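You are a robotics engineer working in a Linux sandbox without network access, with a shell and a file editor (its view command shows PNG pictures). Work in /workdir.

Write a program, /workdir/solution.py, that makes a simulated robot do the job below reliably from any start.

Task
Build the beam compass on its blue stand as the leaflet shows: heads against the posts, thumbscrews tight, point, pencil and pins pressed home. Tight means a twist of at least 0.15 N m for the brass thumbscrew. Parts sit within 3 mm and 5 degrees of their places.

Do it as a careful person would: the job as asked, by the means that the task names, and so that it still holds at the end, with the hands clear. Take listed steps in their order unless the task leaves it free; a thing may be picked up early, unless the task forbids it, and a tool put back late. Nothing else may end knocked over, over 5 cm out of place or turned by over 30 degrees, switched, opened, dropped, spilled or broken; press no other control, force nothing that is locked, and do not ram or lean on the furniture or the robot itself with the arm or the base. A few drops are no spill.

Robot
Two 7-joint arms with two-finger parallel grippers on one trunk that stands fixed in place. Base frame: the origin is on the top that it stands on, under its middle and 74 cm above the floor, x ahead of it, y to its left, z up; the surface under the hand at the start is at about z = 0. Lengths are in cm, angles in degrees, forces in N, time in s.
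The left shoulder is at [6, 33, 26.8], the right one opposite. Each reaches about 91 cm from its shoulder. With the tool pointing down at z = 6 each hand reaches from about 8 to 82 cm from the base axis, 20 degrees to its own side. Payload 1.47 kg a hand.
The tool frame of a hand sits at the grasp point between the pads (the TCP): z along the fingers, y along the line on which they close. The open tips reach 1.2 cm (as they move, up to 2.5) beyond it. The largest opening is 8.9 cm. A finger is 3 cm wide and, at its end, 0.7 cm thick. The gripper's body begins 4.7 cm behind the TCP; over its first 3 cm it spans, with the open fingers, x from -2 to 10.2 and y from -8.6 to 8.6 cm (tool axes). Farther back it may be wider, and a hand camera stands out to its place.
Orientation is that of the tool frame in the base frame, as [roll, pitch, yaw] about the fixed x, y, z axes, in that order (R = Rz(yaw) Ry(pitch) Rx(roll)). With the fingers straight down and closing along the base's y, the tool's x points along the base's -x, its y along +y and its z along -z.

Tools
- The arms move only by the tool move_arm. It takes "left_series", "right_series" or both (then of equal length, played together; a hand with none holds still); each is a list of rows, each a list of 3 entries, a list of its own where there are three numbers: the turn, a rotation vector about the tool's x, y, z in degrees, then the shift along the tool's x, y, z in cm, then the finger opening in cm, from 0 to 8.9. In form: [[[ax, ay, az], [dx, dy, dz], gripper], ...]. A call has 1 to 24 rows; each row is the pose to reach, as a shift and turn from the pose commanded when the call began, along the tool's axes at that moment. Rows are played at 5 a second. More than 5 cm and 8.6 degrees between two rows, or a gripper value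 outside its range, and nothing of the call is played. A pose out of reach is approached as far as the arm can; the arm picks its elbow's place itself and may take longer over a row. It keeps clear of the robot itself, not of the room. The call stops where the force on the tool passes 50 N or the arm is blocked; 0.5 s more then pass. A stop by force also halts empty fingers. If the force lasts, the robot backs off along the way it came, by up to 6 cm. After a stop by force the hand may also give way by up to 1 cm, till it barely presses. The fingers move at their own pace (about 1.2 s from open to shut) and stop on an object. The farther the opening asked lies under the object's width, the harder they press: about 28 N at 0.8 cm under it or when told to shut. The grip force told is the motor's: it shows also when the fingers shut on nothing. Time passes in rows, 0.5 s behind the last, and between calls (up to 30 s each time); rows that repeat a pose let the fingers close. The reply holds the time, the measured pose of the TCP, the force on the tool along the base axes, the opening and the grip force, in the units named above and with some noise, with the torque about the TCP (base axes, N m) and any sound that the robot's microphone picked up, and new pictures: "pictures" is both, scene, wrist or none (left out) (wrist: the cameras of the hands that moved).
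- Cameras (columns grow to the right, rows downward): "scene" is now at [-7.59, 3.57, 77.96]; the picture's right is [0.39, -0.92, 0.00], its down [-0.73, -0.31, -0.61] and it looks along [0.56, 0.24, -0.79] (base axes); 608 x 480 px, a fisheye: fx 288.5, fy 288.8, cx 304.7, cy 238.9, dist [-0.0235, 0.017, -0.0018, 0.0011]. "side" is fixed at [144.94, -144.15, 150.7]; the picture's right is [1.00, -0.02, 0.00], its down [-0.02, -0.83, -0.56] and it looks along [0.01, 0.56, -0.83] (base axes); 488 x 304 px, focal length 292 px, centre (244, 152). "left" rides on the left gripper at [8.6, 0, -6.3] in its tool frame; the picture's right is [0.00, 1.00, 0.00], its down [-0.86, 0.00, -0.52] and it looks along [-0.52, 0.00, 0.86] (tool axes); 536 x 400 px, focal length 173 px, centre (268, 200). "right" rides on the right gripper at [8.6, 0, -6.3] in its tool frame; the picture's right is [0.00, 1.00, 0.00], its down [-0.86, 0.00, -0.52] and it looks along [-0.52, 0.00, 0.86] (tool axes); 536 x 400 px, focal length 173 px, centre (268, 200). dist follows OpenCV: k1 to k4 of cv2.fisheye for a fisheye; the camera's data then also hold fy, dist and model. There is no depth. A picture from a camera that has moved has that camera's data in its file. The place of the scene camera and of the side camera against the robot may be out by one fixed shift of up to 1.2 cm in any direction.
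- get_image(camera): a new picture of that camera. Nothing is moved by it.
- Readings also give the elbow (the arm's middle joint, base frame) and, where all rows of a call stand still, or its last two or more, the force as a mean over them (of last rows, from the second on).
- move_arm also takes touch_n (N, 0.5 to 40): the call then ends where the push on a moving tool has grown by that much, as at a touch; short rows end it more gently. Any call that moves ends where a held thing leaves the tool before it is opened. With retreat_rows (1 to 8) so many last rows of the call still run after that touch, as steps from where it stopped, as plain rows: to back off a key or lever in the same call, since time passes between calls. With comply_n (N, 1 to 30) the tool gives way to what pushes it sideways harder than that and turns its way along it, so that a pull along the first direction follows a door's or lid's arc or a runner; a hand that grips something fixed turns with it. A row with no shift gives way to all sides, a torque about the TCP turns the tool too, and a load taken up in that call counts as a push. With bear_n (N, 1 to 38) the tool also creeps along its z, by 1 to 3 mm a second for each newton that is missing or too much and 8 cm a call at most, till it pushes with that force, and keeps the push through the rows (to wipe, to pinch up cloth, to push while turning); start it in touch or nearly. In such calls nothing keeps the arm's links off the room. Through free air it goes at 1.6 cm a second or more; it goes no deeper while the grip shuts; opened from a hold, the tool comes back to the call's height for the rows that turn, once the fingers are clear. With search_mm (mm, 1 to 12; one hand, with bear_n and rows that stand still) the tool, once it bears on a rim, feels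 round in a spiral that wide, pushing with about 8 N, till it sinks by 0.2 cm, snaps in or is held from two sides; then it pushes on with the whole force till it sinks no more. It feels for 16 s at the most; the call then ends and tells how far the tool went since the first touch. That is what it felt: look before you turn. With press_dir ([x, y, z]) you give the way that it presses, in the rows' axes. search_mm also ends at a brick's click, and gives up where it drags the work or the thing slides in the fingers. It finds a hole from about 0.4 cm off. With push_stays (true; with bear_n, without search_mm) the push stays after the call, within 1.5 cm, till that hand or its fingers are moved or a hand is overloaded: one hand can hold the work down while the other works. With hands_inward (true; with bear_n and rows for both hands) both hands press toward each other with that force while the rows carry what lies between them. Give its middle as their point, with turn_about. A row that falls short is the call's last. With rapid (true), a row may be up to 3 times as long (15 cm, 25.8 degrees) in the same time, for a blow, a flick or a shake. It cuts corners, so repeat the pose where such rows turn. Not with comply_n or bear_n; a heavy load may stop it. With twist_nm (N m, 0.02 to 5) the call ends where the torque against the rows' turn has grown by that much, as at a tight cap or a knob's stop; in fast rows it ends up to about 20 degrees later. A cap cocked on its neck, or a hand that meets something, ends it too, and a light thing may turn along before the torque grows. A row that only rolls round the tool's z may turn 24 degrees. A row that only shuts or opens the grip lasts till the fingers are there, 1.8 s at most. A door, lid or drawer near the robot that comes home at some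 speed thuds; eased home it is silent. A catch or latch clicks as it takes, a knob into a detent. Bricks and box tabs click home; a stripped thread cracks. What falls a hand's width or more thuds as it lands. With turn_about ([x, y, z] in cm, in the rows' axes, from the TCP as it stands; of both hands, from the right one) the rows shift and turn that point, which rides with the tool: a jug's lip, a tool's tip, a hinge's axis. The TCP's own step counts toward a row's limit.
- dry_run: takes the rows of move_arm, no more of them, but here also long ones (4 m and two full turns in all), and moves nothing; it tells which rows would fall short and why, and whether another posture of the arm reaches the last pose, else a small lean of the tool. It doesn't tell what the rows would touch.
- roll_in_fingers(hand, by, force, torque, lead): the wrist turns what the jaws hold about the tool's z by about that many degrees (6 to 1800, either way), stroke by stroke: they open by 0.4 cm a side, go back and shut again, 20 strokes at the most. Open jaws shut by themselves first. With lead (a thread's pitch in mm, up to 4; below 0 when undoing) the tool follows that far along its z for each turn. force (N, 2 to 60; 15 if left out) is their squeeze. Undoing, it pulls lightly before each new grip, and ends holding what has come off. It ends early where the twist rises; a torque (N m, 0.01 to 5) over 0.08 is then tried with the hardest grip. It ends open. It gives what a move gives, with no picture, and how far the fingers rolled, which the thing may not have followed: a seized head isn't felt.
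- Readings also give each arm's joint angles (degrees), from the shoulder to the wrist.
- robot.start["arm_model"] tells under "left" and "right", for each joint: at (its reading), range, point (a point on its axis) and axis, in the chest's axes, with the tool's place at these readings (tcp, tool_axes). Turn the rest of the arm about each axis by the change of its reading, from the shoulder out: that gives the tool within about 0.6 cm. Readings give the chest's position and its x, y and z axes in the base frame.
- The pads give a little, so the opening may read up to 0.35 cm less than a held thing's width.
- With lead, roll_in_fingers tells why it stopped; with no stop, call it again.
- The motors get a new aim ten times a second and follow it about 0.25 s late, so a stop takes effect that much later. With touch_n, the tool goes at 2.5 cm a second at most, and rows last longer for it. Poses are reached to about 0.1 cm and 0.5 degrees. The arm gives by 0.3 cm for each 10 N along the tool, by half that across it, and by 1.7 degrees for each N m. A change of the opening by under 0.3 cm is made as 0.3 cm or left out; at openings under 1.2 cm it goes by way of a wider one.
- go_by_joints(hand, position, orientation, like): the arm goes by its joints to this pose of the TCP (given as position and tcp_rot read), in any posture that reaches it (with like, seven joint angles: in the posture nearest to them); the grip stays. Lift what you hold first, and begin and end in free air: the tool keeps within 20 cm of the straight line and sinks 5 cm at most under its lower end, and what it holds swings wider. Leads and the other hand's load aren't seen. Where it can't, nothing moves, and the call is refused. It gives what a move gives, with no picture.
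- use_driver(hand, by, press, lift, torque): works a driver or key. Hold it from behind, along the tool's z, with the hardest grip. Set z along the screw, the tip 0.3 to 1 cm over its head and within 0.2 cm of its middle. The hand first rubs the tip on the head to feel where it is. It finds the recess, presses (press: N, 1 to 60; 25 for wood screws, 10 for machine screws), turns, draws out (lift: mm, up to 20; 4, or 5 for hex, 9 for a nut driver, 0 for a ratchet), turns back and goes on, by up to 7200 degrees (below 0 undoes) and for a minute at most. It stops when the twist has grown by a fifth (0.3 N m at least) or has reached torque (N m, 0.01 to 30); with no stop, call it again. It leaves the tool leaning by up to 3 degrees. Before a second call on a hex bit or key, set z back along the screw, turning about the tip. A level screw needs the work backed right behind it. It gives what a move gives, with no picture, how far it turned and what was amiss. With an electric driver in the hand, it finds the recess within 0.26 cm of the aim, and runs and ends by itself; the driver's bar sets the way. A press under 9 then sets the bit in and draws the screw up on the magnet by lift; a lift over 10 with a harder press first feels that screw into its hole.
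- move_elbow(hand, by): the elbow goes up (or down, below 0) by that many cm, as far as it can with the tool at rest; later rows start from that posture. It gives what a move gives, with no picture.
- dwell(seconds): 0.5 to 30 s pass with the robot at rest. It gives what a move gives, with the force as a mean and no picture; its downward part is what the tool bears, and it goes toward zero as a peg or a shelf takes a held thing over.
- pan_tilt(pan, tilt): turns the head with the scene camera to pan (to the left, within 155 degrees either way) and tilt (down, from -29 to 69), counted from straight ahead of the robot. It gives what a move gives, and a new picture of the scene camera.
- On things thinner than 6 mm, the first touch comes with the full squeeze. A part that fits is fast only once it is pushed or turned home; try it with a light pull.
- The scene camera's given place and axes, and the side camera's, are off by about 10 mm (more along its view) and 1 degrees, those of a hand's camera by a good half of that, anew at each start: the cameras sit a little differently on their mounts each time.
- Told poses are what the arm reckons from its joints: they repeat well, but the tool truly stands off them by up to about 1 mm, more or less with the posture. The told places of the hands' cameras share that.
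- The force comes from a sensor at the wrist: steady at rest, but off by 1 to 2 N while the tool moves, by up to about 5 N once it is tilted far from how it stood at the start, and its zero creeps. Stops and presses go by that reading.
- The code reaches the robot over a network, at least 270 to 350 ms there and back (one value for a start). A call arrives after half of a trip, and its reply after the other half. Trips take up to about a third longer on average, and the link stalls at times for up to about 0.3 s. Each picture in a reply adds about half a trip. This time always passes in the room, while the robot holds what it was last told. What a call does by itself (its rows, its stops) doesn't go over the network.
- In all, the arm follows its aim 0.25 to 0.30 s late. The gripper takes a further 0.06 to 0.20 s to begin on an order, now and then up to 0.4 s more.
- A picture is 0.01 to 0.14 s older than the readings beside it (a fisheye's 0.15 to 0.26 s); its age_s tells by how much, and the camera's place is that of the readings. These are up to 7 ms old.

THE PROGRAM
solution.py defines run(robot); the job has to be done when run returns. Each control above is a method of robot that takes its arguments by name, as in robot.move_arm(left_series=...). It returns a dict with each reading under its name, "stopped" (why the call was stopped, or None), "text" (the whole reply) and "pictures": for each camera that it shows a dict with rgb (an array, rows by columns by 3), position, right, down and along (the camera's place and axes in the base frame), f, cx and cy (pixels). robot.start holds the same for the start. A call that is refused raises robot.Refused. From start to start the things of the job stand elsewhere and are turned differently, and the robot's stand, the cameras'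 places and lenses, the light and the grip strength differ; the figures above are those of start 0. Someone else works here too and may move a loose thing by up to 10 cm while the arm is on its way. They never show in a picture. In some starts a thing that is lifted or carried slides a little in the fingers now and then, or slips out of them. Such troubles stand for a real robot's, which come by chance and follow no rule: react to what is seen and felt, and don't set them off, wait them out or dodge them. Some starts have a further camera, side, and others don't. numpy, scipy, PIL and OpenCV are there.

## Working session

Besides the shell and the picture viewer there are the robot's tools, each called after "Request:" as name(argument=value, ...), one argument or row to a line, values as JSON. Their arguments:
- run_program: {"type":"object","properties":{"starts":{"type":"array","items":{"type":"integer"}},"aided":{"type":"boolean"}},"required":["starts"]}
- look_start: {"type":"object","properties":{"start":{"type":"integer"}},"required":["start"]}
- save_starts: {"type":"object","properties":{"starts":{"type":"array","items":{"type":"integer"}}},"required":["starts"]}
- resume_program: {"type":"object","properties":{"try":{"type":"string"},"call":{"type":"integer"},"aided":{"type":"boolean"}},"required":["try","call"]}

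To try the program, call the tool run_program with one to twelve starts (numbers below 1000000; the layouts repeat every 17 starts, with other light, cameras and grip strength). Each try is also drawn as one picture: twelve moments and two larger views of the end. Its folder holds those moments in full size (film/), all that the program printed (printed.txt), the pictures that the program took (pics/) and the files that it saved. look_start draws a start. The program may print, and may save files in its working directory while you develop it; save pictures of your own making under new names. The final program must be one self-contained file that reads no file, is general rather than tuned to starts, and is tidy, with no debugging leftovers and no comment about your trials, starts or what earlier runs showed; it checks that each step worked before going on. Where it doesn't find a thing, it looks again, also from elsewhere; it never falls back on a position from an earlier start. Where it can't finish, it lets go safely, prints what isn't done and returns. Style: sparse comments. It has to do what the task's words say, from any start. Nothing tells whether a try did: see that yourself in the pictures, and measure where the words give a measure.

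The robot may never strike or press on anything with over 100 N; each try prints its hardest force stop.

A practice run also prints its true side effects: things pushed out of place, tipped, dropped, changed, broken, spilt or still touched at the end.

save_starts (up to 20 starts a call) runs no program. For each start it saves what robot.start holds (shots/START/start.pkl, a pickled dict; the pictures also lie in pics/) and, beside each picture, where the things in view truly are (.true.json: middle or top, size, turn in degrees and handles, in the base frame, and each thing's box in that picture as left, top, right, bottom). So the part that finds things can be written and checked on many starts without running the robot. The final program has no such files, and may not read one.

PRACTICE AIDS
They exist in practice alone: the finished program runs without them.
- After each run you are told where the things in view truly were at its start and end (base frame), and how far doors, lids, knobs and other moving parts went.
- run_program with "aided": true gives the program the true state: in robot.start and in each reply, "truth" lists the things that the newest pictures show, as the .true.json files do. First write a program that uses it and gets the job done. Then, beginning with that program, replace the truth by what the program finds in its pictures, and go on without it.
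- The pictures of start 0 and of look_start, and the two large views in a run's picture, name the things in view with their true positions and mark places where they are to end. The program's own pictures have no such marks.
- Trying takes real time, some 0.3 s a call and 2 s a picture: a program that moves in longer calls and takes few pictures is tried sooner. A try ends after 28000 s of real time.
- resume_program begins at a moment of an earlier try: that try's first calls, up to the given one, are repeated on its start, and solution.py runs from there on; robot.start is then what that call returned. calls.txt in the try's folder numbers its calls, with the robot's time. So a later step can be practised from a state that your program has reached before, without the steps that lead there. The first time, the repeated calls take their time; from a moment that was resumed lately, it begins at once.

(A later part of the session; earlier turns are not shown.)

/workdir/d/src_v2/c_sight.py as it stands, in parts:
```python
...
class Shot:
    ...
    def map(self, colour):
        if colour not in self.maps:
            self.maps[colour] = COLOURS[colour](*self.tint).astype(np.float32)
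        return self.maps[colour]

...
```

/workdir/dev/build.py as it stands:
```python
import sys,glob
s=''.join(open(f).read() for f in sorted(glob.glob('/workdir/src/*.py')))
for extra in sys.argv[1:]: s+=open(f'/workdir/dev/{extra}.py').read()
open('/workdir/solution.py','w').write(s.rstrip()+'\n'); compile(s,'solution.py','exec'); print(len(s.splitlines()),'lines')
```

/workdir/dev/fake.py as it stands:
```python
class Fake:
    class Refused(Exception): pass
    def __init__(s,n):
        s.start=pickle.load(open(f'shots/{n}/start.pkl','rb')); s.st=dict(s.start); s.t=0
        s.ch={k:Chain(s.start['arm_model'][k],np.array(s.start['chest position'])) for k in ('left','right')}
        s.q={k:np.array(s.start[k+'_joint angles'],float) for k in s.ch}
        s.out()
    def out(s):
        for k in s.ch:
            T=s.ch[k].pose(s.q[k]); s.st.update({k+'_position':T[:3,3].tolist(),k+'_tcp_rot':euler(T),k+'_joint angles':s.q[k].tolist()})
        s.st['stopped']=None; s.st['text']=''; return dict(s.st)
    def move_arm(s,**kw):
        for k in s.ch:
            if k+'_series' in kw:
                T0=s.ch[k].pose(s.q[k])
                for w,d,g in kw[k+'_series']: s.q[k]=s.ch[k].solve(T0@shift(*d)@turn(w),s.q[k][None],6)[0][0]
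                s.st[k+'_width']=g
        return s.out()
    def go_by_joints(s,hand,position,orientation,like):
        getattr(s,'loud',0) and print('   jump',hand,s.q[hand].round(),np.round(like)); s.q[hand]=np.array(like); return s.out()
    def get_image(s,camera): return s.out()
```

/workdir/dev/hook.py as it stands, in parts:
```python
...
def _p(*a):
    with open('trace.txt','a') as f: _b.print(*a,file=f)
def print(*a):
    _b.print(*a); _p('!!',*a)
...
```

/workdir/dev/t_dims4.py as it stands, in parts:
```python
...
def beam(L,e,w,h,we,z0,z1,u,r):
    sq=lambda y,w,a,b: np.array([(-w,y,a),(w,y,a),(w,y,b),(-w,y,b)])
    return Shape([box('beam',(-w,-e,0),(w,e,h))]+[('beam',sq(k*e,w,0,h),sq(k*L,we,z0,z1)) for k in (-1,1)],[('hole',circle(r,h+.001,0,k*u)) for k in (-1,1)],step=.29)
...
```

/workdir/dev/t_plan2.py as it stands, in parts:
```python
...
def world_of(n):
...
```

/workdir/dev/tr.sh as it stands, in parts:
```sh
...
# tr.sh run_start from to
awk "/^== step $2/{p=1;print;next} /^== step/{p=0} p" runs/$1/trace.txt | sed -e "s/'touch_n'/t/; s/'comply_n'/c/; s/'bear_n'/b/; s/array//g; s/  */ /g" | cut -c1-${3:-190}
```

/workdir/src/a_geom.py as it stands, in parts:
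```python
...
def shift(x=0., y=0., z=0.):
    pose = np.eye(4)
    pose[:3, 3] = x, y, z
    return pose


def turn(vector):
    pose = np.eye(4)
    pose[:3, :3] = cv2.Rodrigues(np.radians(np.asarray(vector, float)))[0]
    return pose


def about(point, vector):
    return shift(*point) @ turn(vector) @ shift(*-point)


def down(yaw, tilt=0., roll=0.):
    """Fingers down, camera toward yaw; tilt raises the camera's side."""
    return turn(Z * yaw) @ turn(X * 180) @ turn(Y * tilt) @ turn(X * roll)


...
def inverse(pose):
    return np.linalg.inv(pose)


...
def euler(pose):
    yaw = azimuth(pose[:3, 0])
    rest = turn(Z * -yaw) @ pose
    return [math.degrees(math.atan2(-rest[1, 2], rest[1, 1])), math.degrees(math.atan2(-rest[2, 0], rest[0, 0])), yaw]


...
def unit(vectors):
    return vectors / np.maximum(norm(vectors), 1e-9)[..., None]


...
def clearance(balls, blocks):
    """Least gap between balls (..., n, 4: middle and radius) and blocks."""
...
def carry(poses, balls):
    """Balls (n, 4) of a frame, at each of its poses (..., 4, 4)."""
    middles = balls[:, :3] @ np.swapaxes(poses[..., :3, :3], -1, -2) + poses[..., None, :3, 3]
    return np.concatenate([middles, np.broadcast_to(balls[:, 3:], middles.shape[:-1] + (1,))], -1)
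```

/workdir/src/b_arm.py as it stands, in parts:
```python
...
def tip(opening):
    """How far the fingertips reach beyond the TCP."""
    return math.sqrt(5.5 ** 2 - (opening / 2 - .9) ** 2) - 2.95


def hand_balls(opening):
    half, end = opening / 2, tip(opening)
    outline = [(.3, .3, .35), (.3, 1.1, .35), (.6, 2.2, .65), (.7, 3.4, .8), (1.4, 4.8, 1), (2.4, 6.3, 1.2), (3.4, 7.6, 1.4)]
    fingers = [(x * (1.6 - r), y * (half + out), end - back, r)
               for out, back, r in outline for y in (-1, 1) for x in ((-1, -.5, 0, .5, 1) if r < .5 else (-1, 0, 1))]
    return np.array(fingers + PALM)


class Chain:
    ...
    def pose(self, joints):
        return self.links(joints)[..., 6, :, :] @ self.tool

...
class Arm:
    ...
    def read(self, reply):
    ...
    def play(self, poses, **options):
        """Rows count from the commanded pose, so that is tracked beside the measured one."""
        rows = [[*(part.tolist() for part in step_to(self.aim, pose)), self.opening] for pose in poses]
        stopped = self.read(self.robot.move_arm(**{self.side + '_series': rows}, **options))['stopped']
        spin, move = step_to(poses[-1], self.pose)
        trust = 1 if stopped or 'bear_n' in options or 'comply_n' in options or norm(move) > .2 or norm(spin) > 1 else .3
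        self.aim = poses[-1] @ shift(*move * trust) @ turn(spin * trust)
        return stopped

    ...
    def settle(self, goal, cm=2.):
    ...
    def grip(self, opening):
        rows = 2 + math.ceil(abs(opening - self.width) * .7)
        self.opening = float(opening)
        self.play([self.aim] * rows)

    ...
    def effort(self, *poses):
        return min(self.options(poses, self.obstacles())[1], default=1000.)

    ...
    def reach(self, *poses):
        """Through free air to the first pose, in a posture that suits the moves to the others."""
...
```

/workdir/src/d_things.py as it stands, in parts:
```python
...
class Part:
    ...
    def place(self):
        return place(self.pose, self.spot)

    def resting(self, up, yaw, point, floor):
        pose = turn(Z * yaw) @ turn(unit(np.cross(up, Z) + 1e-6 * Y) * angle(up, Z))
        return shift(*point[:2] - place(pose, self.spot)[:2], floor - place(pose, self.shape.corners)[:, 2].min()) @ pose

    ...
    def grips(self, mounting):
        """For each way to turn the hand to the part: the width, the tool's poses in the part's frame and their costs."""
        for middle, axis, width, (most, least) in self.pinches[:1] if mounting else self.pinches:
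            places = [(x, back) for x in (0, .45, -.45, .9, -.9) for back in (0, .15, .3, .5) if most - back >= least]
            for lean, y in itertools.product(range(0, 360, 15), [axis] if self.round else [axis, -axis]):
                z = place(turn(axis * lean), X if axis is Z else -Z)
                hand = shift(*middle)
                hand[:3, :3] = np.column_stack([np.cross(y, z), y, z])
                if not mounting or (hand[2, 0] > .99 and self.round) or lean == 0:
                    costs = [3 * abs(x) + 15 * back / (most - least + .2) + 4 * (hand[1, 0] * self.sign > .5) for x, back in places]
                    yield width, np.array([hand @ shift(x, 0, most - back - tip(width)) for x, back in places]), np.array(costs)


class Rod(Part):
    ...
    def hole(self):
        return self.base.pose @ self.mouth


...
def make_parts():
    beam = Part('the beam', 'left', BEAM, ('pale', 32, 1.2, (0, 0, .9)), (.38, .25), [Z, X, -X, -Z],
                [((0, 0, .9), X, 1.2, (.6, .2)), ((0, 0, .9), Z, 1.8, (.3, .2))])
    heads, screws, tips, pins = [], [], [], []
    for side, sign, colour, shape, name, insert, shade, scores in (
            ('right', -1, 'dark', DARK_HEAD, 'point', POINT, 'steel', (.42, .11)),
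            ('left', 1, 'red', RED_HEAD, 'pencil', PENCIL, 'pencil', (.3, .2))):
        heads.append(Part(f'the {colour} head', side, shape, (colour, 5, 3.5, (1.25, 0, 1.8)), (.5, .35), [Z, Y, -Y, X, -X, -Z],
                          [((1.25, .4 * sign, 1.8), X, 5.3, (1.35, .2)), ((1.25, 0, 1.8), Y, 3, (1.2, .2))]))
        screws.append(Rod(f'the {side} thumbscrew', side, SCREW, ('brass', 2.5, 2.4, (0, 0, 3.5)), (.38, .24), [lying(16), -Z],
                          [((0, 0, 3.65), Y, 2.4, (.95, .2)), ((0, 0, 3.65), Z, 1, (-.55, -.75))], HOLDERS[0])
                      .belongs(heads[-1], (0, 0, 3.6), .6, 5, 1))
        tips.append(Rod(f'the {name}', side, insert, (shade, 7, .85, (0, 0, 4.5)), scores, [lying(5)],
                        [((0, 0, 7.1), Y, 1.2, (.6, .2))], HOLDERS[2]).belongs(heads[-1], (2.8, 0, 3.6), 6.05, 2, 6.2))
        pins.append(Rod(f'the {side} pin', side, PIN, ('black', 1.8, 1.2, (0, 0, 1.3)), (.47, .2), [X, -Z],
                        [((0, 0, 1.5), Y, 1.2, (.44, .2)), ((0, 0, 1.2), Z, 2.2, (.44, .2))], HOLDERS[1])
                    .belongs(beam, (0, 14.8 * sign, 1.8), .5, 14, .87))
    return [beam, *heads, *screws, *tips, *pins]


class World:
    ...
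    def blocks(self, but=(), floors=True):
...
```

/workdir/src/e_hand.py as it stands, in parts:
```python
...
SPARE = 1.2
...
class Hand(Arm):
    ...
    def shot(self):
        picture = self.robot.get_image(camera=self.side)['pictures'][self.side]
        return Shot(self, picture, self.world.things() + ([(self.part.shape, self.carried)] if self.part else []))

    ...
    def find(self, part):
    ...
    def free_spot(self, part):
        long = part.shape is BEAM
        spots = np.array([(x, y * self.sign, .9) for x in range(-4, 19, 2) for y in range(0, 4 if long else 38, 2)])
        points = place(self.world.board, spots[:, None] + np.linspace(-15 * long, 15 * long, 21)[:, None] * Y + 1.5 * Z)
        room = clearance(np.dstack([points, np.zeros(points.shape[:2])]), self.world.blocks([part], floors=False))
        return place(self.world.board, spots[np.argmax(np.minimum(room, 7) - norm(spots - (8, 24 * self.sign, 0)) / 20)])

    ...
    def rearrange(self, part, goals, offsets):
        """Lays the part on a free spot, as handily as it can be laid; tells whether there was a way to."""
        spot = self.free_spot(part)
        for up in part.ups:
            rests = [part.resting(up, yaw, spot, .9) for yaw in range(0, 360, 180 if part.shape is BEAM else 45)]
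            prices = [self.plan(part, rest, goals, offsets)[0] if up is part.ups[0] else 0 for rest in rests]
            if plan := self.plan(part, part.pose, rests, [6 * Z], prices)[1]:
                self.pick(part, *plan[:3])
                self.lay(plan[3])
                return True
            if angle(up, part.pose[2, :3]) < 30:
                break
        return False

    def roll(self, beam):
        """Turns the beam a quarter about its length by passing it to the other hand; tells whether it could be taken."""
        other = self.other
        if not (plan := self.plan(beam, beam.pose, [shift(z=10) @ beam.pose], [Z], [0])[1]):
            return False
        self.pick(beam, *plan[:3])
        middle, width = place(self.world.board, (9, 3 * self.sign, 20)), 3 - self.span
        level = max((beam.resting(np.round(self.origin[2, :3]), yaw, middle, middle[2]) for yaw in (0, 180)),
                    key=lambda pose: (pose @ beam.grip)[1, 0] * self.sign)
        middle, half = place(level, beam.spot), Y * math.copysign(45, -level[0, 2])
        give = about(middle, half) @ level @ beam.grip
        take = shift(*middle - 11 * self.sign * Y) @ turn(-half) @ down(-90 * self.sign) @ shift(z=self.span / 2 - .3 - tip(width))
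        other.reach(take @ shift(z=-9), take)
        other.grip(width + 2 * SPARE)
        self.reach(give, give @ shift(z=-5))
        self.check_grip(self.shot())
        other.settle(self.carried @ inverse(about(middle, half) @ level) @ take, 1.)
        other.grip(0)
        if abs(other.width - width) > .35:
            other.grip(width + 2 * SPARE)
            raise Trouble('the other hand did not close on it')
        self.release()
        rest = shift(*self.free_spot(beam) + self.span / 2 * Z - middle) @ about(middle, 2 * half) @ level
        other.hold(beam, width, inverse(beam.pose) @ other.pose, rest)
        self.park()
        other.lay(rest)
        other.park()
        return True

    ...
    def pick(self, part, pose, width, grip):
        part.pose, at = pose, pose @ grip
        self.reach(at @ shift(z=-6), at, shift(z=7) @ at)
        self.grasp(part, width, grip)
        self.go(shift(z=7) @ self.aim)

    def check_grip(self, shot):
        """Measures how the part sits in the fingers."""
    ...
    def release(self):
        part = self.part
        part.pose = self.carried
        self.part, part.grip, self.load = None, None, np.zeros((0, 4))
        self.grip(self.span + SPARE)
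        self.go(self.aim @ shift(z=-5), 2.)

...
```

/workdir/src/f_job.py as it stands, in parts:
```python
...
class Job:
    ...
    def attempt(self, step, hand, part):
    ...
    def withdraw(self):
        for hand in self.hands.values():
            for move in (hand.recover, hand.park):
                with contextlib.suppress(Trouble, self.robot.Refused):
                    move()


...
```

```bash
cd /workdir; python3 - <<'E'
s=open('src/e_hand.py').read()
old=s[s.index("        middle, width = place(self.world.board, (9, 3"):s.index("        other.grip(0)\n")]
new='''        level = max((beam.resting(np.round(self.origin[2, :3]), yaw, (48, 0), 20) for yaw in (90, -90)),
                    key=lambda pose: -pose[1, 2] * self.sign)
        middle, half, width = place(level, beam.spot), -45 * self.sign * X, 3 - self.span
        tilted, ahead = about(middle, half) @ level, np.sign((level @ beam.grip)[0, 0])
        take = shift(*middle - 11 * ahead * X) @ turn(-half) @ down(90 + 90 * ahead) @ shift(z=self.span / 2 - .3 - tip(width))
        other.reach(take @ shift(z=-9), take)
        other.grip(width + 2 * SPARE)
        self.reach(tilted @ beam.grip, tilted @ beam.grip @ shift(z=-5))
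        self.check_grip(self.shot())
        other.settle(self.carried @ inverse(tilted) @ take, 1.)
'''
s=s.replace(old,new)
s=s.replace('''        rest = shift(*self.free_spot(beam) + self.span / 2 * Z - middle) @ about(middle, 2 * half) @ level
''','''        rest = shift(*self.free_spot(beam) + self.span / 2 * Z) @ turn(90 * ahead * self.sign * Z) @ turn(half) @ shift(*-middle) @ tilted
''')
open('src/e_hand.py','w').write(s)
E
python3 dev/build.py hook ex_roll
```

```text
1633 lines
```

Request:
run_program(
  starts=[9],
  aided=true,
)

```text
start 9: the program crashed; ended at 302 s after 135 calls; force stops 0; side effects: none; picture: runs/048_start9/film.png
truly, at the start (base frame, cm): compass beam middle [53.4, 1.4, 2.5], turned 101.0 degrees; dark sliding head middle [40.1, -20.0, 2.7], turned -66.0 degrees; red sliding head middle [45.0, 24.5, 2.7], turned 180.0 degrees; brass thumbscrew middle [38.4, -30.2, 1.7], turned -3.0 degrees; steel centre point middle [48.5, -17.9, 4.9], turned 90.0 degrees; black stop pin middle [47.1, -34.2, 1.5], turned -103.0 degrees; brass thumbscrew middle [44.9, 35.0, 1.7], turned 60.0 degrees; blue pencil stub middle [48.6, 28.0, 4.9], turned 90.0 degrees; black stop pin middle [47.4, 39.8, 1.5], turned 111.0 degrees; compass stand middle [39.5, 5.0, 4.6], turned 90.0 degrees; compass board middle [44.5, 5.0, 2.2], turned 90.0 degrees
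truly, at the end (base frame, cm): compass beam middle [39.0, 5.0, 7.6], turned -90.0 degrees; dark sliding head middle [40.1, -20.0, 2.7], turned -66.0 degrees; red sliding head middle [45.0, 24.5, 2.7], turned 180.0 degrees; brass thumbscrew middle [38.4, -30.2, 1.7], turned -3.0 degrees; steel centre point middle [48.5, -17.9, 4.9], turned 90.0 degrees; brass thumbscrew middle [44.9, 35.0, 1.7], turned 60.0 degrees; blue pencil stub middle [48.6, 28.0, 4.9], turned 90.0 degrees; compass stand middle [39.5, 5.0, 4.6], turned 90.0 degrees; compass board middle [44.5, 5.0, 2.2], turned 90.0 degrees; compass leaflet middle [15.7, 0.0, 13.3], turned 90.0 degrees; dark head cheek middle [17.0, -24.0, -20.7], turned 90.0 degrees; clamping bar middle [14.0, -16.2, -20.6], turned 90.0 degrees
Traceback (most recent call last):
  File "solution.py", line 1632, in run
    if not job.attempt(step,H[P[k].side],P[k]): break
           ~~~~~~~~~~~^^^^^^^^^^^^^^^^^^^^^^^^
  File "solution.py", line 1616, in _attempt2
    return _attempt(self,step,hand,part)
  File "solution.py", line 1480, in attempt
    step(hand, part)
    ~~~~^^^^^^^^^^^^
  File "solution.py", line 1630, in upset
    def upset(hand,part): _upset(job,hand,part)
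                          ~~~~~~^^^^^^^^^^^^^^^
  File "solution.py", line 1625, in _upset
    hand.pick(part,*plan[:3]); hand.lay(plan[3])
                    ~~~~^^^^
TypeError: 'NoneType' object is not subscriptable
```

```bash
cd /workdir; sed -e "s/'touch_n'/t/; s/'comply_n'/c/; s/'bear_n'/b/; s/array//g; s/  */ /g" runs/048_start9/trace.txt | awk '/step upset the beam/{p=1} p' | grep -v "^ shot\|grasp {" | cut -c1-170
```

```text
== step upset the beam t=44 cpu 18 real 80
 sight 0.62 0.62 0.55 0.46 beam [ 53.31 1.41 1.46 0.16 -3.9 -168.96] m=0.62 [14, 15] err [-0.1 0.06 -0.15] tilt 2
 plan roll the beam 2.7s cost 8 ('pick', ([53.29, 1.54, 4.47]), ([-179.85, 2.63, 101.01]), 'put z', ([ 0.01, -0.05, -1. ]), 'x', ([-0.19, 0.98, -0.05]), 'grip', ([0. , 0.
 confirm d=[ 0.09 0.02 -0.08] beam [ 53.4 1.44 1.55 0.13 -3.62 -169.08] m=0.80 [16] err [-0.01 0.07 -0.05] tilt 2
 confirm d=[-0. -0. -0.04] beam [ 53.4 1.43 1.51 0.14 -3.74 -169.04] m=0.74 [16, 17] err [-0.01 0.07 -0.09] tilt 2
 check_grip d=[ 0. -0.02 0.01] beam [ 48. -0.67 20.32 -34.97 35.45 84.65] m=0.69 [18] err [ 0.1 -0.04 0.05] tilt 45
 r lay {t: 3} off [ 0.01 -0.05 -0.09] at [49.01 -6. 4.98] F [-0.1 0.2 -0.2] w 1.8 
 r lay {t: 3} off [0.03 0.01 0.5 ] at [49.03 -5.94 3.79] F [-0.6 -0.2 1.4] w 1.8 TOUCH 
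== step seat_beam the beam t=136 cpu 26 real 191
 sight 0.56 0.56 0.56 0.41 beam [ 49.93 4.92 1.59 127.31 -0.44 -126.93] m=0.56 [19, 20] err [ 0.03 -0.08 0.08] tilt 90
 plan fetch the beam 0.0s cost 1000 None
 plan roll the beam 1.0s cost 4 ('pick', ([49.02, 4.94, 3.85]), ([179.83, 0.36, 89.96]), 'put z', ([ 0. , -0.01, -1. ]), 'x', ([ 0. , 1. , -0.01]), 'grip', ([-2.25, 0. , 
 confirm d=[-0.03 0. -0.16] beam [ 49.9 4.92 1.44 127.36 -0.45 -126.98] m=0.72 [21] err [ 0. -0.08 -0.06] tilt 90
 confirm d=[-0.01 0.01 0. ] beam [ 49.89 4.93 1.44 127.37 -0.44 -127. ] m=0.71 [21, 22] err [-0.01 -0.07 -0.06] tilt 90
 check_grip d=[-0.02 -0.01 0.03] beam [ 47.98 0.61 19.93 35.19 34.93 -84.64] m=0.73 [23] err [-0.02 -0.13 -0.03] tilt 45
 r lay {t: 3} off [-0.04 0.01 -0.1 ] at [48.92 -5.95 4.93] F [-0.3 0.2 0.2] w 1.21 
 r lay {t: 3} off [0.04 0.01 0.57] at [49. -5.95 3.83] F [-0.2 0. 0.5] w 1.21 TOUCH 
 sight 0.58 0.58 0.48 0.00 beam [ 48.99 4.96 0.88 0.16 0.33 179.63] m=0.58 [24, 25] err [-0.01 -0.04 -0.02] tilt 0
 plan fetch the beam 0.4s cost 9 ('pick', ([48.99, 4.97, 3.8 ]), ([-179.9 , 0.21, 89.63]), 'put z', ([ 0., 0., -1.]), 'x', ([ 0., -1., 0.]), 'grip', ([0. , 0. , 2.84]))
 confirm d=[ 0.03 0. -0.08] beam [ 49.01 4.96 0.88 0.16 0.19 179.54] m=0.82 [26] err [ 0.02 -0.04 -0.02] tilt 0
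 confirm d=[-0. -0. -0.03] beam [ 49.01 4.96 0.85 0.16 0.36 179.59] m=0.81 [26, 27] err [ 0.02 -0.04 -0.05] tilt 0
 locate d=[ 0.01 -0.03 -0.04] compass stand [39.02 4.96 -0.04 0.11 0.03 -0.21] m=0.55 [28, 29] err [ 0.02 -0.05 -0.04] tilt 0
 check_grip d=[0.01 0. 0.01] beam [36.06 4.98 11.73 0.07 0.02 -0.19] m=0.81 [29] err [ 0.06 -0.02 -0.07] tilt 0
 l lower {t: 4, c: 1.5} off [ 0. -0. 0.52] at [39.01 4.94 9.48] F [-0.3 0.3 1.2] w 1.21 TOUCH 
 l lower {b: 6, c: 1} off [-0.01 -0.01 0. ] at [39. 4.93 9.48] F [ 1.9 -0.1 5.7] w 1.21 
 locate d=[-0.02 0.06 -0.01] compass stand [39. 5.03 -0.01 0.08 -0.06 -0.25] m=0.54 [30, 31] err [-0.01 0.02 -0.01] tilt 0
 locate d=[-0.01 0.01 0.02] beam [39.01 4.97 6.71 0.05 -0. -0.21] m=0.57 [30, 31] err [ 0.01 -0.03 0.01] tilt 0
 l touch {t: 3} off [ 0. -0.03 0.57] at [39. 5. 10.95] F [0.2 0.5 0.7] w 0.0 TOUCH 
 felt -0.03 seat_beam
== step upset the dark head t=229 cpu 35 real 384
 sight 0.68 0.61 0.21 0.18 dark [ 41.19 -19.51 0.89 -0.39 0.77 -155.51] m=0.68 [32, 33] err [-0.03 -0.04 -0.01] tilt 0
 plan _upset the dark head 8.9s cost 1000 None
```

View /workdir/runs/048_start9/film.png

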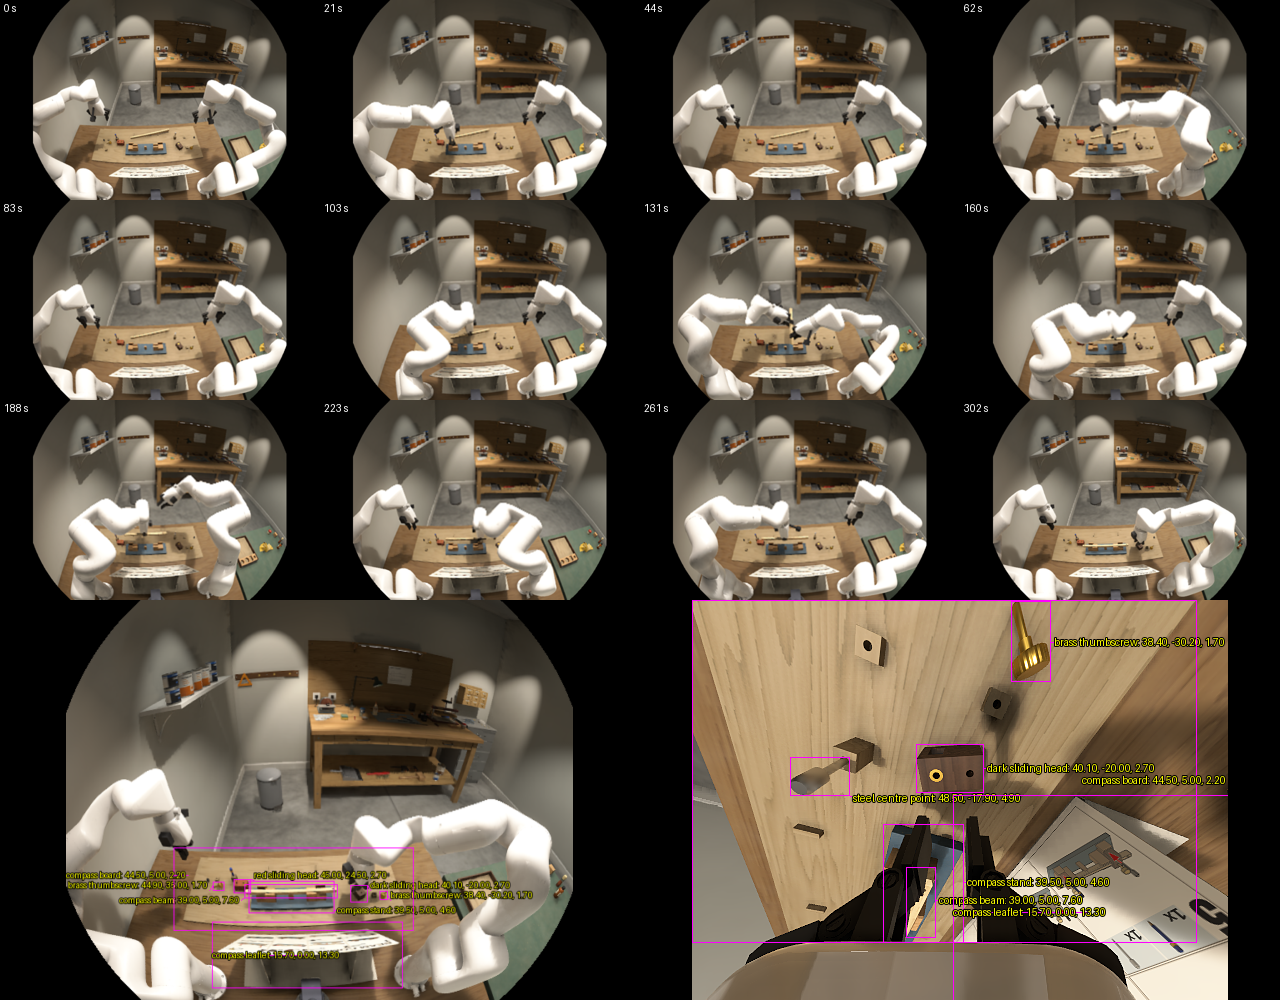

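```bash
cd /workdir; cat > dev/t_up.py <<'E'
import sys; A=sys.argv; __name__='x'; exec(open('dev/t_plan2.py').read())
job=world_of(9); w=job.world; w.parts[0].pose=w.stand@shift(z=6.7)
for k in map(int,A[1:]):
  p=w.parts[k]; h=job.hands[p.side]; p0=p.pose
  if k<3: goals=[w.stand@shift(0,10.45*p.sign,5.9)]; off=[8.2*Y*p.sign+5*Z,8.2*Y*p.sign]
  else:
    for j in (1,2): w.parts[j].pose=w.stand@shift(0,10.45*w.parts[j].sign,5.9)
    goals=[p.hole@shift(z=-p.entry)@turn(Z*s) for s in range(0,360,30)]; off=[(p.entry+5)*Z]
  for up in p.ups[1:]:
    p.pose=p.resting(up,20,h.free_spot(p),.9); t0=time.time(); log=[]
    h.pick=lambda part,*a: log.append(('pick',np.array(euler(a[0]@a[2])),a[1])); h.lay=lambda g: log.append(('lay up',g[2,:3]))
    print(p.name,up,h.free_spot(p),h.rearrange(p,goals,off),log,'%.0fs'%(time.time()-t0),flush=True)
  p.pose=p0
E
(python3 dev/t_up.py 4 8 > d/p1.txt 2>&1 &); python3 dev/t_up.py 1; cat d/p1.txt
```

```text
the dark head [0. 1. 0.] [ 39.  -17.    0.9] True [('pick', array([-180.,    0.,  110.]), 5.3), ('lay up', array([-0.,  1.,  0.]))] 18s
the dark head [-0. -1. -0.] [ 39.  -17.    0.9] True [('pick', array([-180.,   -0.,  110.]), 5.3), ('lay up', array([-0., -1.,  0.]))] 19s
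the dark head [1. 0. 0.] [ 39.  -17.    0.9] True [('pick', array([-180.,   30., -160.]), 3), ('lay up', array([0., 0., 1.]))] 10s
the dark head [-1. -0. -0.] [ 39.  -17.    0.9] True [('pick', array([-180.,    0., -160.]), 3), ('lay up', array([-1.,  0.,  0.]))] 24s
the dark head [-0. -0. -1.] [ 39.  -17.    0.9] True [('pick', array([180., -60., 110.]), 5.3), ('lay up', array([-0., -1.,  0.]))] 22s
the left thumbscrew [-0. -0. -1.] [39.  27.   0.9] False [] 36s
the left pin [-0. -0. -1.] [39.  27.   0.9] True [('pick', array([-180.,    0.,  -40.]), 1.2), ('lay up', array([-0.,  0., -1.]))] 20s
```

```bash
cd /workdir; python3 - <<'E'
s=open('src/d_things.py').read()
s=s.replace("for back in (0, .15, .3, .5) if most - back >= least]","for back in (0, .15, .3, .5, .9, 1.3) if most - back >= least]")
s=s.replace("X, 5.3, (1.35, .2)), ((1.25, 0, 1.8), Y, 3, (1.2, .2))]","X, 5.3, (1.35, 0)), ((1.25, 0, 1.8), Y, 3, (1.2, -.2))]")
s=s.replace("(.95, .2))","(.95, .4))")
open('src/d_things.py','w').write(s)
s=open('src/e_hand.py').read()
s=s.replace('''        for up in part.ups:
            rests =''','''        for up in part.ups[:1] if part.round else part.ups:
            rests =''')
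s=s.replace("if up is part.ups[0] else 0 for rest in rests]","if up is part.ups[0] else self.chance.uniform(0, 20) for rest in rests]")
open('src/e_hand.py','w').write(s)
E
(python3 dev/t_up.py 2 > d/p1.txt 2>&1 &); python3 dev/t_up.py 1; sleep 10; cat d/p1.txt
```

```text
the dark head [0. 1. 0.] [ 39.  -17.    0.9] True [('pick', array([-180.,  -60.,  110.]), 5.3), ('lay up', array([0., 0., 1.]))] 17s
the dark head [-0. -1. -0.] [ 39.  -17.    0.9] True [('pick', array([-180.,   -0.,  110.]), 5.3), ('lay up', array([-0., -1.,  0.]))] 33s
the dark head [1. 0. 0.] [ 39.  -17.    0.9] True [('pick', array([-180.,   30., -160.]), 3), ('lay up', array([0., 0., 1.]))] 17s
the dark head [-1. -0. -0.] [ 39.  -17.    0.9] True [('pick', array([180.,  30.,  20.]), 3), ('lay up', array([0., 0., 1.]))] 16s
the dark head [-0. -0. -1.] [ 39.  -17.    0.9] True [('pick', array([180., -60., 110.]), 5.3), ('lay up', array([-0., -1.,  0.]))] 39s
the red head [0. 1. 0.] [39.  27.   0.9] True [('pick', array([-180.,    0.,  110.]), 5.3), ('lay up', array([-0.,  1.,  0.]))] 29s
the red head [-0. -1. -0.] [39.  27.   0.9] True [('pick', array([180., -60., -70.]), 5.3), ('lay up', array([0., 0., 1.]))] 18s
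the red head [1. 0. 0.] [39.  27.   0.9] True [('pick', array([-180.,   30., -160.]), 3), ('lay up', array([0., 0., 1.]))] 17s
the red head [-1. -0. -0.] [39.  27.   0.9] True [('pick', array([180.,  30.,  20.]), 3), ('lay up', array([0., 0., 1.]))] 17s
the red head [-0. -0. -1.] [39.  27.   0.9] True [('pick', array([-180.,  -60.,  -70.]), 5.3), ('lay up', array([-0.,  1.,  0.]))] 27s
```

```bash
cd /workdir; python3 - <<'E'
s=open('src/e_hand.py').read()
s=s.replace('''            prices = [self.plan(part, rest, goals, offsets)[0] if up is part.ups[0] else self.chance.uniform(0, 20) for rest in rests]
''','''            prices = [self.plan(part, rest, goals, offsets)[0] if up is part.ups[0]
                      else 20 * (1 - rest[1, 2] * self.sign) + self.chance.uniform(0, 10) for rest in rests]
''')
open('src/e_hand.py','w').write(s)
E
cat > dev/ex_roll.py <<'E'

def _upset(self,hand,part):
    """Drops the part from a few cm, tilted, so that it lands on another face."""
    hand.find(part)
    plan=hand.plan(part,part.pose,[shift(z=10)@part.pose],[Z],[0])[1]
    hand.pick(part,*plan[:3])
    best=None
    for yaw in range(0,360,45):
        rest=part.resting(_UPS[part.name],yaw,hand.free_spot(part)+(2,-1,0),3.); at=rest@part.grip
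        c=hand.effort(at)+1000*(clearance(carry(at,hand_balls(7)),hand.world.blocks())<.5)
        if best is None or c<best[0]: best=c,at
    _p('   drop',best[0]); hand.reach(best[1]); hand.release()
    part.pose=part.resting(part.ups[0],0,part.place,.9)
_UPS={'the dark head':unit(np.array([0,-1,.5])),'the red head':unit(np.array([1,0,.4]))}
def run(robot):
    job=Job(robot); P=job.world.parts; H=job.hands
    for h in H.values(): job.attempt(job.get_bearings,h,None)
    def upset(hand,part): _upset(job,hand,part)
    def shove(hand,part): hand.find(part); hand.shove(part); hand.find(part)
    for step,k in ((shove,0),(job.seat_beam,0),(upset,1),(job.slide_head,1),(upset,2),(job.slide_head,2),(shove,3),(shove,4),(shove,7),(shove,8)):
        if not job.attempt(step,H[P[k].side],P[k]): break
    job.withdraw()
E
python3 dev/build.py hook ex_roll
```

```text
1640 lines
```

Request:
run_program(
  starts=[9],
  aided=true,
)

```text
start 9: the program ran to its end; ended at 1333 s after 583 calls; force stops 0; side effects: none; picture: runs/049_start9/film.png
truly, at the start (base frame, cm): compass beam middle [53.4, 1.4, 2.5], turned 101.0 degrees; dark sliding head middle [40.1, -20.0, 2.7], turned -66.0 degrees; red sliding head middle [45.0, 24.5, 2.7], turned 180.0 degrees; brass thumbscrew middle [38.4, -30.2, 1.7], turned -3.0 degrees; steel centre point middle [48.5, -17.9, 4.9], turned 90.0 degrees; black stop pin middle [47.1, -34.2, 1.5], turned -103.0 degrees; brass thumbscrew middle [44.9, 35.0, 1.7], turned 60.0 degrees; blue pencil stub middle [48.6, 28.0, 4.9], turned 90.0 degrees; black stop pin middle [47.4, 39.8, 1.5], turned 111.0 degrees; compass stand middle [39.5, 5.0, 4.6], turned 90.0 degrees; compass board middle [44.5, 5.0,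 2.2], turned 90.0 degrees
truly, at the end (base frame, cm): compass beam middle [39.0, 5.2, 7.6], turned 90.0 degrees; dark sliding head middle [40.3, -5.2, 7.7], turned 90.0 degrees; red sliding head middle [40.2, 15.7, 7.7], turned 90.0 degrees; brass thumbscrew middle [41.1, -32.6, 1.7], turned 0.0 degrees; steel centre point middle [48.6, -17.9, 4.9], turned 90.0 degrees; black stop pin middle [49.5, -31.3, 1.5], turned -131.0 degrees; brass thumbscrew middle [43.1, 37.3, 2.1], turned 30.0 degrees; blue pencil stub middle [48.6, 28.1, 4.9], turned 91.0 degrees; black stop pin middle [47.5, 41.7, 1.5], turned 96.0 degrees; compass stand middle [39.5, 5.2, 4.6], turned 90.0 degrees; compass board middle [44.5, 5.1, 2.2], turned 90.0 degrees
the dark head: the dark head does not reach its post
the red head: the left arm does not reach there
the red head: the left arm finds no free way
the right pin: the right arm has taken another posture
```

```bash
cd /workdir; cat > dev/tt.sh <<'E'
#!/bin/bash
# tt.sh run_start 'step regex' [cols]
awk "/^== step/{p=0} /^== step $2/{p=1} p" runs/$1/trace.txt | sed -e "s/'touch_n'/t/; s/'comply_n'/c/; s/'bear_n'/b/; s/array//g; s/  */ /g" | grep -v "^ shot\|grasp {\|confirm\|touch {\|holding\|compass stand" | cut -c1-${3:-150}
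E
chmod +x dev/tt.sh; dev/tt.sh 049_start9 'slide_head the dark'
```

```text
== step slide_head the dark head t=462 cpu 64 real 541
 sight 0.63 0.25 0.21 0.01 dark [ 42.1 -16.57 2.45 -13.79 121.17 -120.13] m=0.63 [49, 50] err [-0.03 0. 0.04] tilt 90
 plan fetch the dark head 0.3s cost 1000 None
 plan rearrange the dark head 10.7s cost 47 ('pick', ([ 41.66, -20.26, 3.92]), ([179.75, 30.52, -77.36]), 'put z', ([ 0. , 0.87, -0.5 ]), 'x', ([0. , 
 r lay {t: 3} off [-0. -0.06 0.02] at [ 39.02 -18.64 5.72] F [-0.4 0.1 0.1] w 5.29 
 r lay {t: 3} off [-0.01 0.04 0.51] at [ 39.01 -18.54 4.43] F [-0.4 0. 0.9] w 5.29 TOUCH 
 sight 0.71 0.71 0.21 0.19 dark [ 37.72 -16.98 0.93 0.03 0.16 0.04] m=0.71 [53, 54] err [-0.03 -0.08 0.02] tilt 0
 plan fetch the dark head 0.8s cost 10 ('pick', ([ 38.98, -17.84, 3.62]), ([179.84, 0.03, -89.96]), 'put z', ([-0., -0., -1.]), 'x', ([-0., -1., 0.]),
 check_grip d=[-0.01 0.02 0.02] dark [ 35.91 -13.66 9.93 0.36 0.46 0.42] m=0.71 [58] err [-0.02 0.04 0.02] tilt 0
 locate d=[-0.02 0.08 0. ] beam [38.99 4.98 6.68 -0.13 0.05 0.24] m=0.64 [57, 58, 59] err [-0.01 -0.02 -0.02] tilt 0
 check_grip d=[-0.01 -0.01 0. ] dark [ 38.98 -13.65 5.85 0.22 0.07 0.17] m=0.68 [59] err [0.04 0.05 0.05] tilt 0
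 r feed {t: 4, c: 1.5} off [-0.04 -1.5 -0.03] at [ 40.29 -12.95 8.69] F [-0.4 -0.8 0.4] w 5.32 TOUCH 
 r feed {b: 4} off [0.01 0.03 0.01] at [ 40.3 -12.92 8.7 ] F [-0.8 -2.7 0.4] w 5.32 
 r feed {t: 4, c: 1.5} off [-0. -1.53 0.01] at [ 40.31 -12.91 8.7 ] F [-0.5 -1. 0.5] w 5.32 TOUCH 
 r feed {b: 4} off [-0.01 0.01 0. ] at [ 40.3 -12.9 8.7] F [-0.3 -2.7 0.5] w 5.32 
 r feed {t: 4, c: 1.5} off [-0. -1.53 0.01] at [ 40.3 -12.9 8.7] F [-0.5 -0.8 0.3] w 5.32 TOUCH 
 r feed {b: 4} off [-0.04 -0.01 0.01] at [ 40.26 -12.91 8.71] F [-1.5 -4.7 1.1] w 5.32 
 r feed {t: 4, c: 1.5} off [-0.01 -1.57 0.04] at [ 40.27 -12.9 8.72] F [-0.4 -0.8 0.5] w 5.32 TOUCH 
 r feed {b: 4} off [ 0.01 0.82 -0.02] at [ 40.28 -12.08 8.7 ] F [-0.5 0.3 0. ] w 5.32 
 r feed {t: 4, c: 1.5} off [0.02 0.07 0.02] at [40.3 -8.43 8.72] F [-0.4 0.1 0.2] w 5.32 
 r feed {t: 4, c: 1.5} off [-0.04 -0.43 0. ] at [40.24 -6.24 8.7 ] F [-0.4 -0.6 0.4] w 5.32 TOUCH 
 locate d=[-0.01 -0.33 -0.05] dark [38.93 -5.36 5.87 -0.32 0.88 -0. ] m=0.73 [60, 61] err [ 0. 0.05 -0.05] tilt 1
 gap 0.24 true 0.05
 r feed {t: 4, c: 1.5} off [ 0.03 -0.97 0.01] at [40.32 -5.95 10.16] F [-0.6 -0.2 0.5] w 5.32 TOUCH 
 r feed {b: 4} off [0.05 0.03 0.03] at [40.37 -5.92 10.19] F [-1.3 -4.3 1.8] w 5.32 
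 r feed {t: 4, c: 1.5} off [-0.02 -1.03 0.05] at [40.37 -5.91 10.19] F [-0.5 -1. 0.5] w 5.32 TOUCH 
 r feed {b: 4} off [-0.01 0.03 -0.03] at [40.36 -5.88 10.16] F [-0.5 -2.5 0.9] w 5.32 
 r feed {t: 4, c: 1.5} off [-0.02 -0.99 0.02] at [40.35 -5.88 10.15] F [-0.4 -0.9 0.6] w 5.32 TOUCH 
 r feed {b: 4} off [-0.01 0.02 -0. ] at [40.34 -5.86 10.15] F [-1.5 -4.9 2.1] w 5.32 
 locate d=[-0.04 -0.02 -0.08] dark [38.99 -5.3 5.89 0.12 0.66 0. ] m=0.75 [64, 65] err [ 0.06 -0. -0.02] tilt 1
 gap 0.26 true -0.05
 r feed {t: 4, c: 1.5} off [ 0.02 -0.89 0. ] at [40.31 -5.82 10.11] F [-0.7 -0.2 0.6] w 5.29 TOUCH 
 r feed {b: 4} off [0.02 0.02 0.01] at [40.33 -5.8 10.12] F [-1. -4.1 1.2] w 5.29 
 r feed {t: 4, c: 1.5} off [-0. -0.93 0.03] at [40.34 -5.77 10.11] F [-0.6 -1.1 0.5] w 5.29 TOUCH 
 r feed {b: 4} off [0. 0.02 0.02] at [40.34 -5.75 10.13] F [-0.8 -3.7 1.5] w 5.29 
 r feed {t: 4, c: 1.5} off [-0.01 -0.94 0.05] at [40.34 -5.74 10.14] F [-0.8 -0.9 0.6] w 5.29 TOUCH 
 r feed {b: 4} off [-0.01 0.02 0. ] at [40.33 -5.72 10.14] F [-1.8 -4.2 2.3] w 5.29 
 locate d=[-0.04 -0.01 -0.07] dark [38.98 -5.23 5.86 0.06 0.72 0.01] m=0.74 [68, 69] err [-0.04 0.07 -0.06] tilt 1
 gap 0.25 true 0.05
 r feed {t: 4, c: 1.5} off [ 0.01 -0.98 0.01] at [40.3 -5.85 10.16] F [-0.6 -0.3 0.8] w 5.29 TOUCH 
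 r feed {b: 4} off [0.02 0.04 0. ] at [40.32 -5.81 10.16] F [-2. -4.8 2.5] w 5.29 
 r feed {t: 4, c: 1.5} off [-0.03 -1.06 0.07] at [40.32 -5.81 10.16] F [-0.6 -0.7 0.7] w 5.29 TOUCH 
 r feed {b: 4} off [ 0. 0.01 -0.01] at [40.32 -5.8 10.15] F [-1. -2.3 1.4] w 5.29 
 r feed {t: 4, c: 1.5} off [-0.02 -1.02 0.04] at [40.31 -5.8 10.15] F [-0.6 -0.6 0.6] w 5.29 TOUCH 
 r feed {b: 4} off [0.02 0.03 0. ] at [40.33 -5.77 10.15] F [-1.8 -4.7 2.7] w 5.29 
 locate d=[-0.03 0.01 -0.06] dark [39. -5.18 5.81 -0.05 0.55 -0.01] m=0.75 [72, 73] err [-0.03 0.12 -0.1 ] tilt 1
 gap 0.23 true 0.05
 r feed {t: 4, c: 1.5} off [ 0.01 -0.93 0.02] at [40.3 -5.74 10.18] F [-0.6 -0.5 0.7] w 5.29 TOUCH 
 r feed {b: 4} off [0.03 0.03 0. ] at [40.33 -5.71 10.18] F [-0.7 -2.9 0.8] w 5.29 
 r feed {t: 4, c: 1.5} off [-0.01 -1.03 0.02] at [40.33 -5.71 10.18] F [-0.6 -0.9 0.6] w 5.29 TOUCH 
 r feed {b: 4} off [0.02 0.03 0. ] at [40.35 -5.68 10.18] F [-1. -3.1 1.6] w 5.29 
 r feed {t: 4, c: 1.5} off [-0.01 -1.02 0.06] at [40.35 -5.67 10.19] F [-1. -0.5 0.9] w 5.29 TOUCH 
 r feed {b: 4} off [ 0.01 0.02 -0.01] at [40.36 -5.65 10.18] F [-1.3 -4.3 2.5] w 5.29 
!! the dark head: the dark head does not reach its post
 sight 0.55 0.22 0.14 0.14 thumbscrew [ 39.66 -31.92 1.38 -33.1 -68.95 -43.74] m=0.55 [76, 77] err [-0.01 -0.04 0.25] tilt 73
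 sight 0.56 0.50 0.26 0.19 steel [ 48.49 -17.94 1.15 0.04 0.45 -0.55] m=0.28 [76, 77] err [-0.08 -0.05 0.22] tilt 1
 sight 0.59 0.34 0.29 0.29 stop pin [ 46.06 -33.8 1.72 119.46 -15.41 119.39] m=0.59 [76, 77] err [0.02 0.02 0.22] tilt 90
 locate d=[-0.01 0.02 -0.13] dark [39. -5.16 5.82 0.09 0.55 0.12] m=0.76 [78, 79] err [-0.03 0.04 -0.09] tilt 1
 gap -0.03 true -0.05
```

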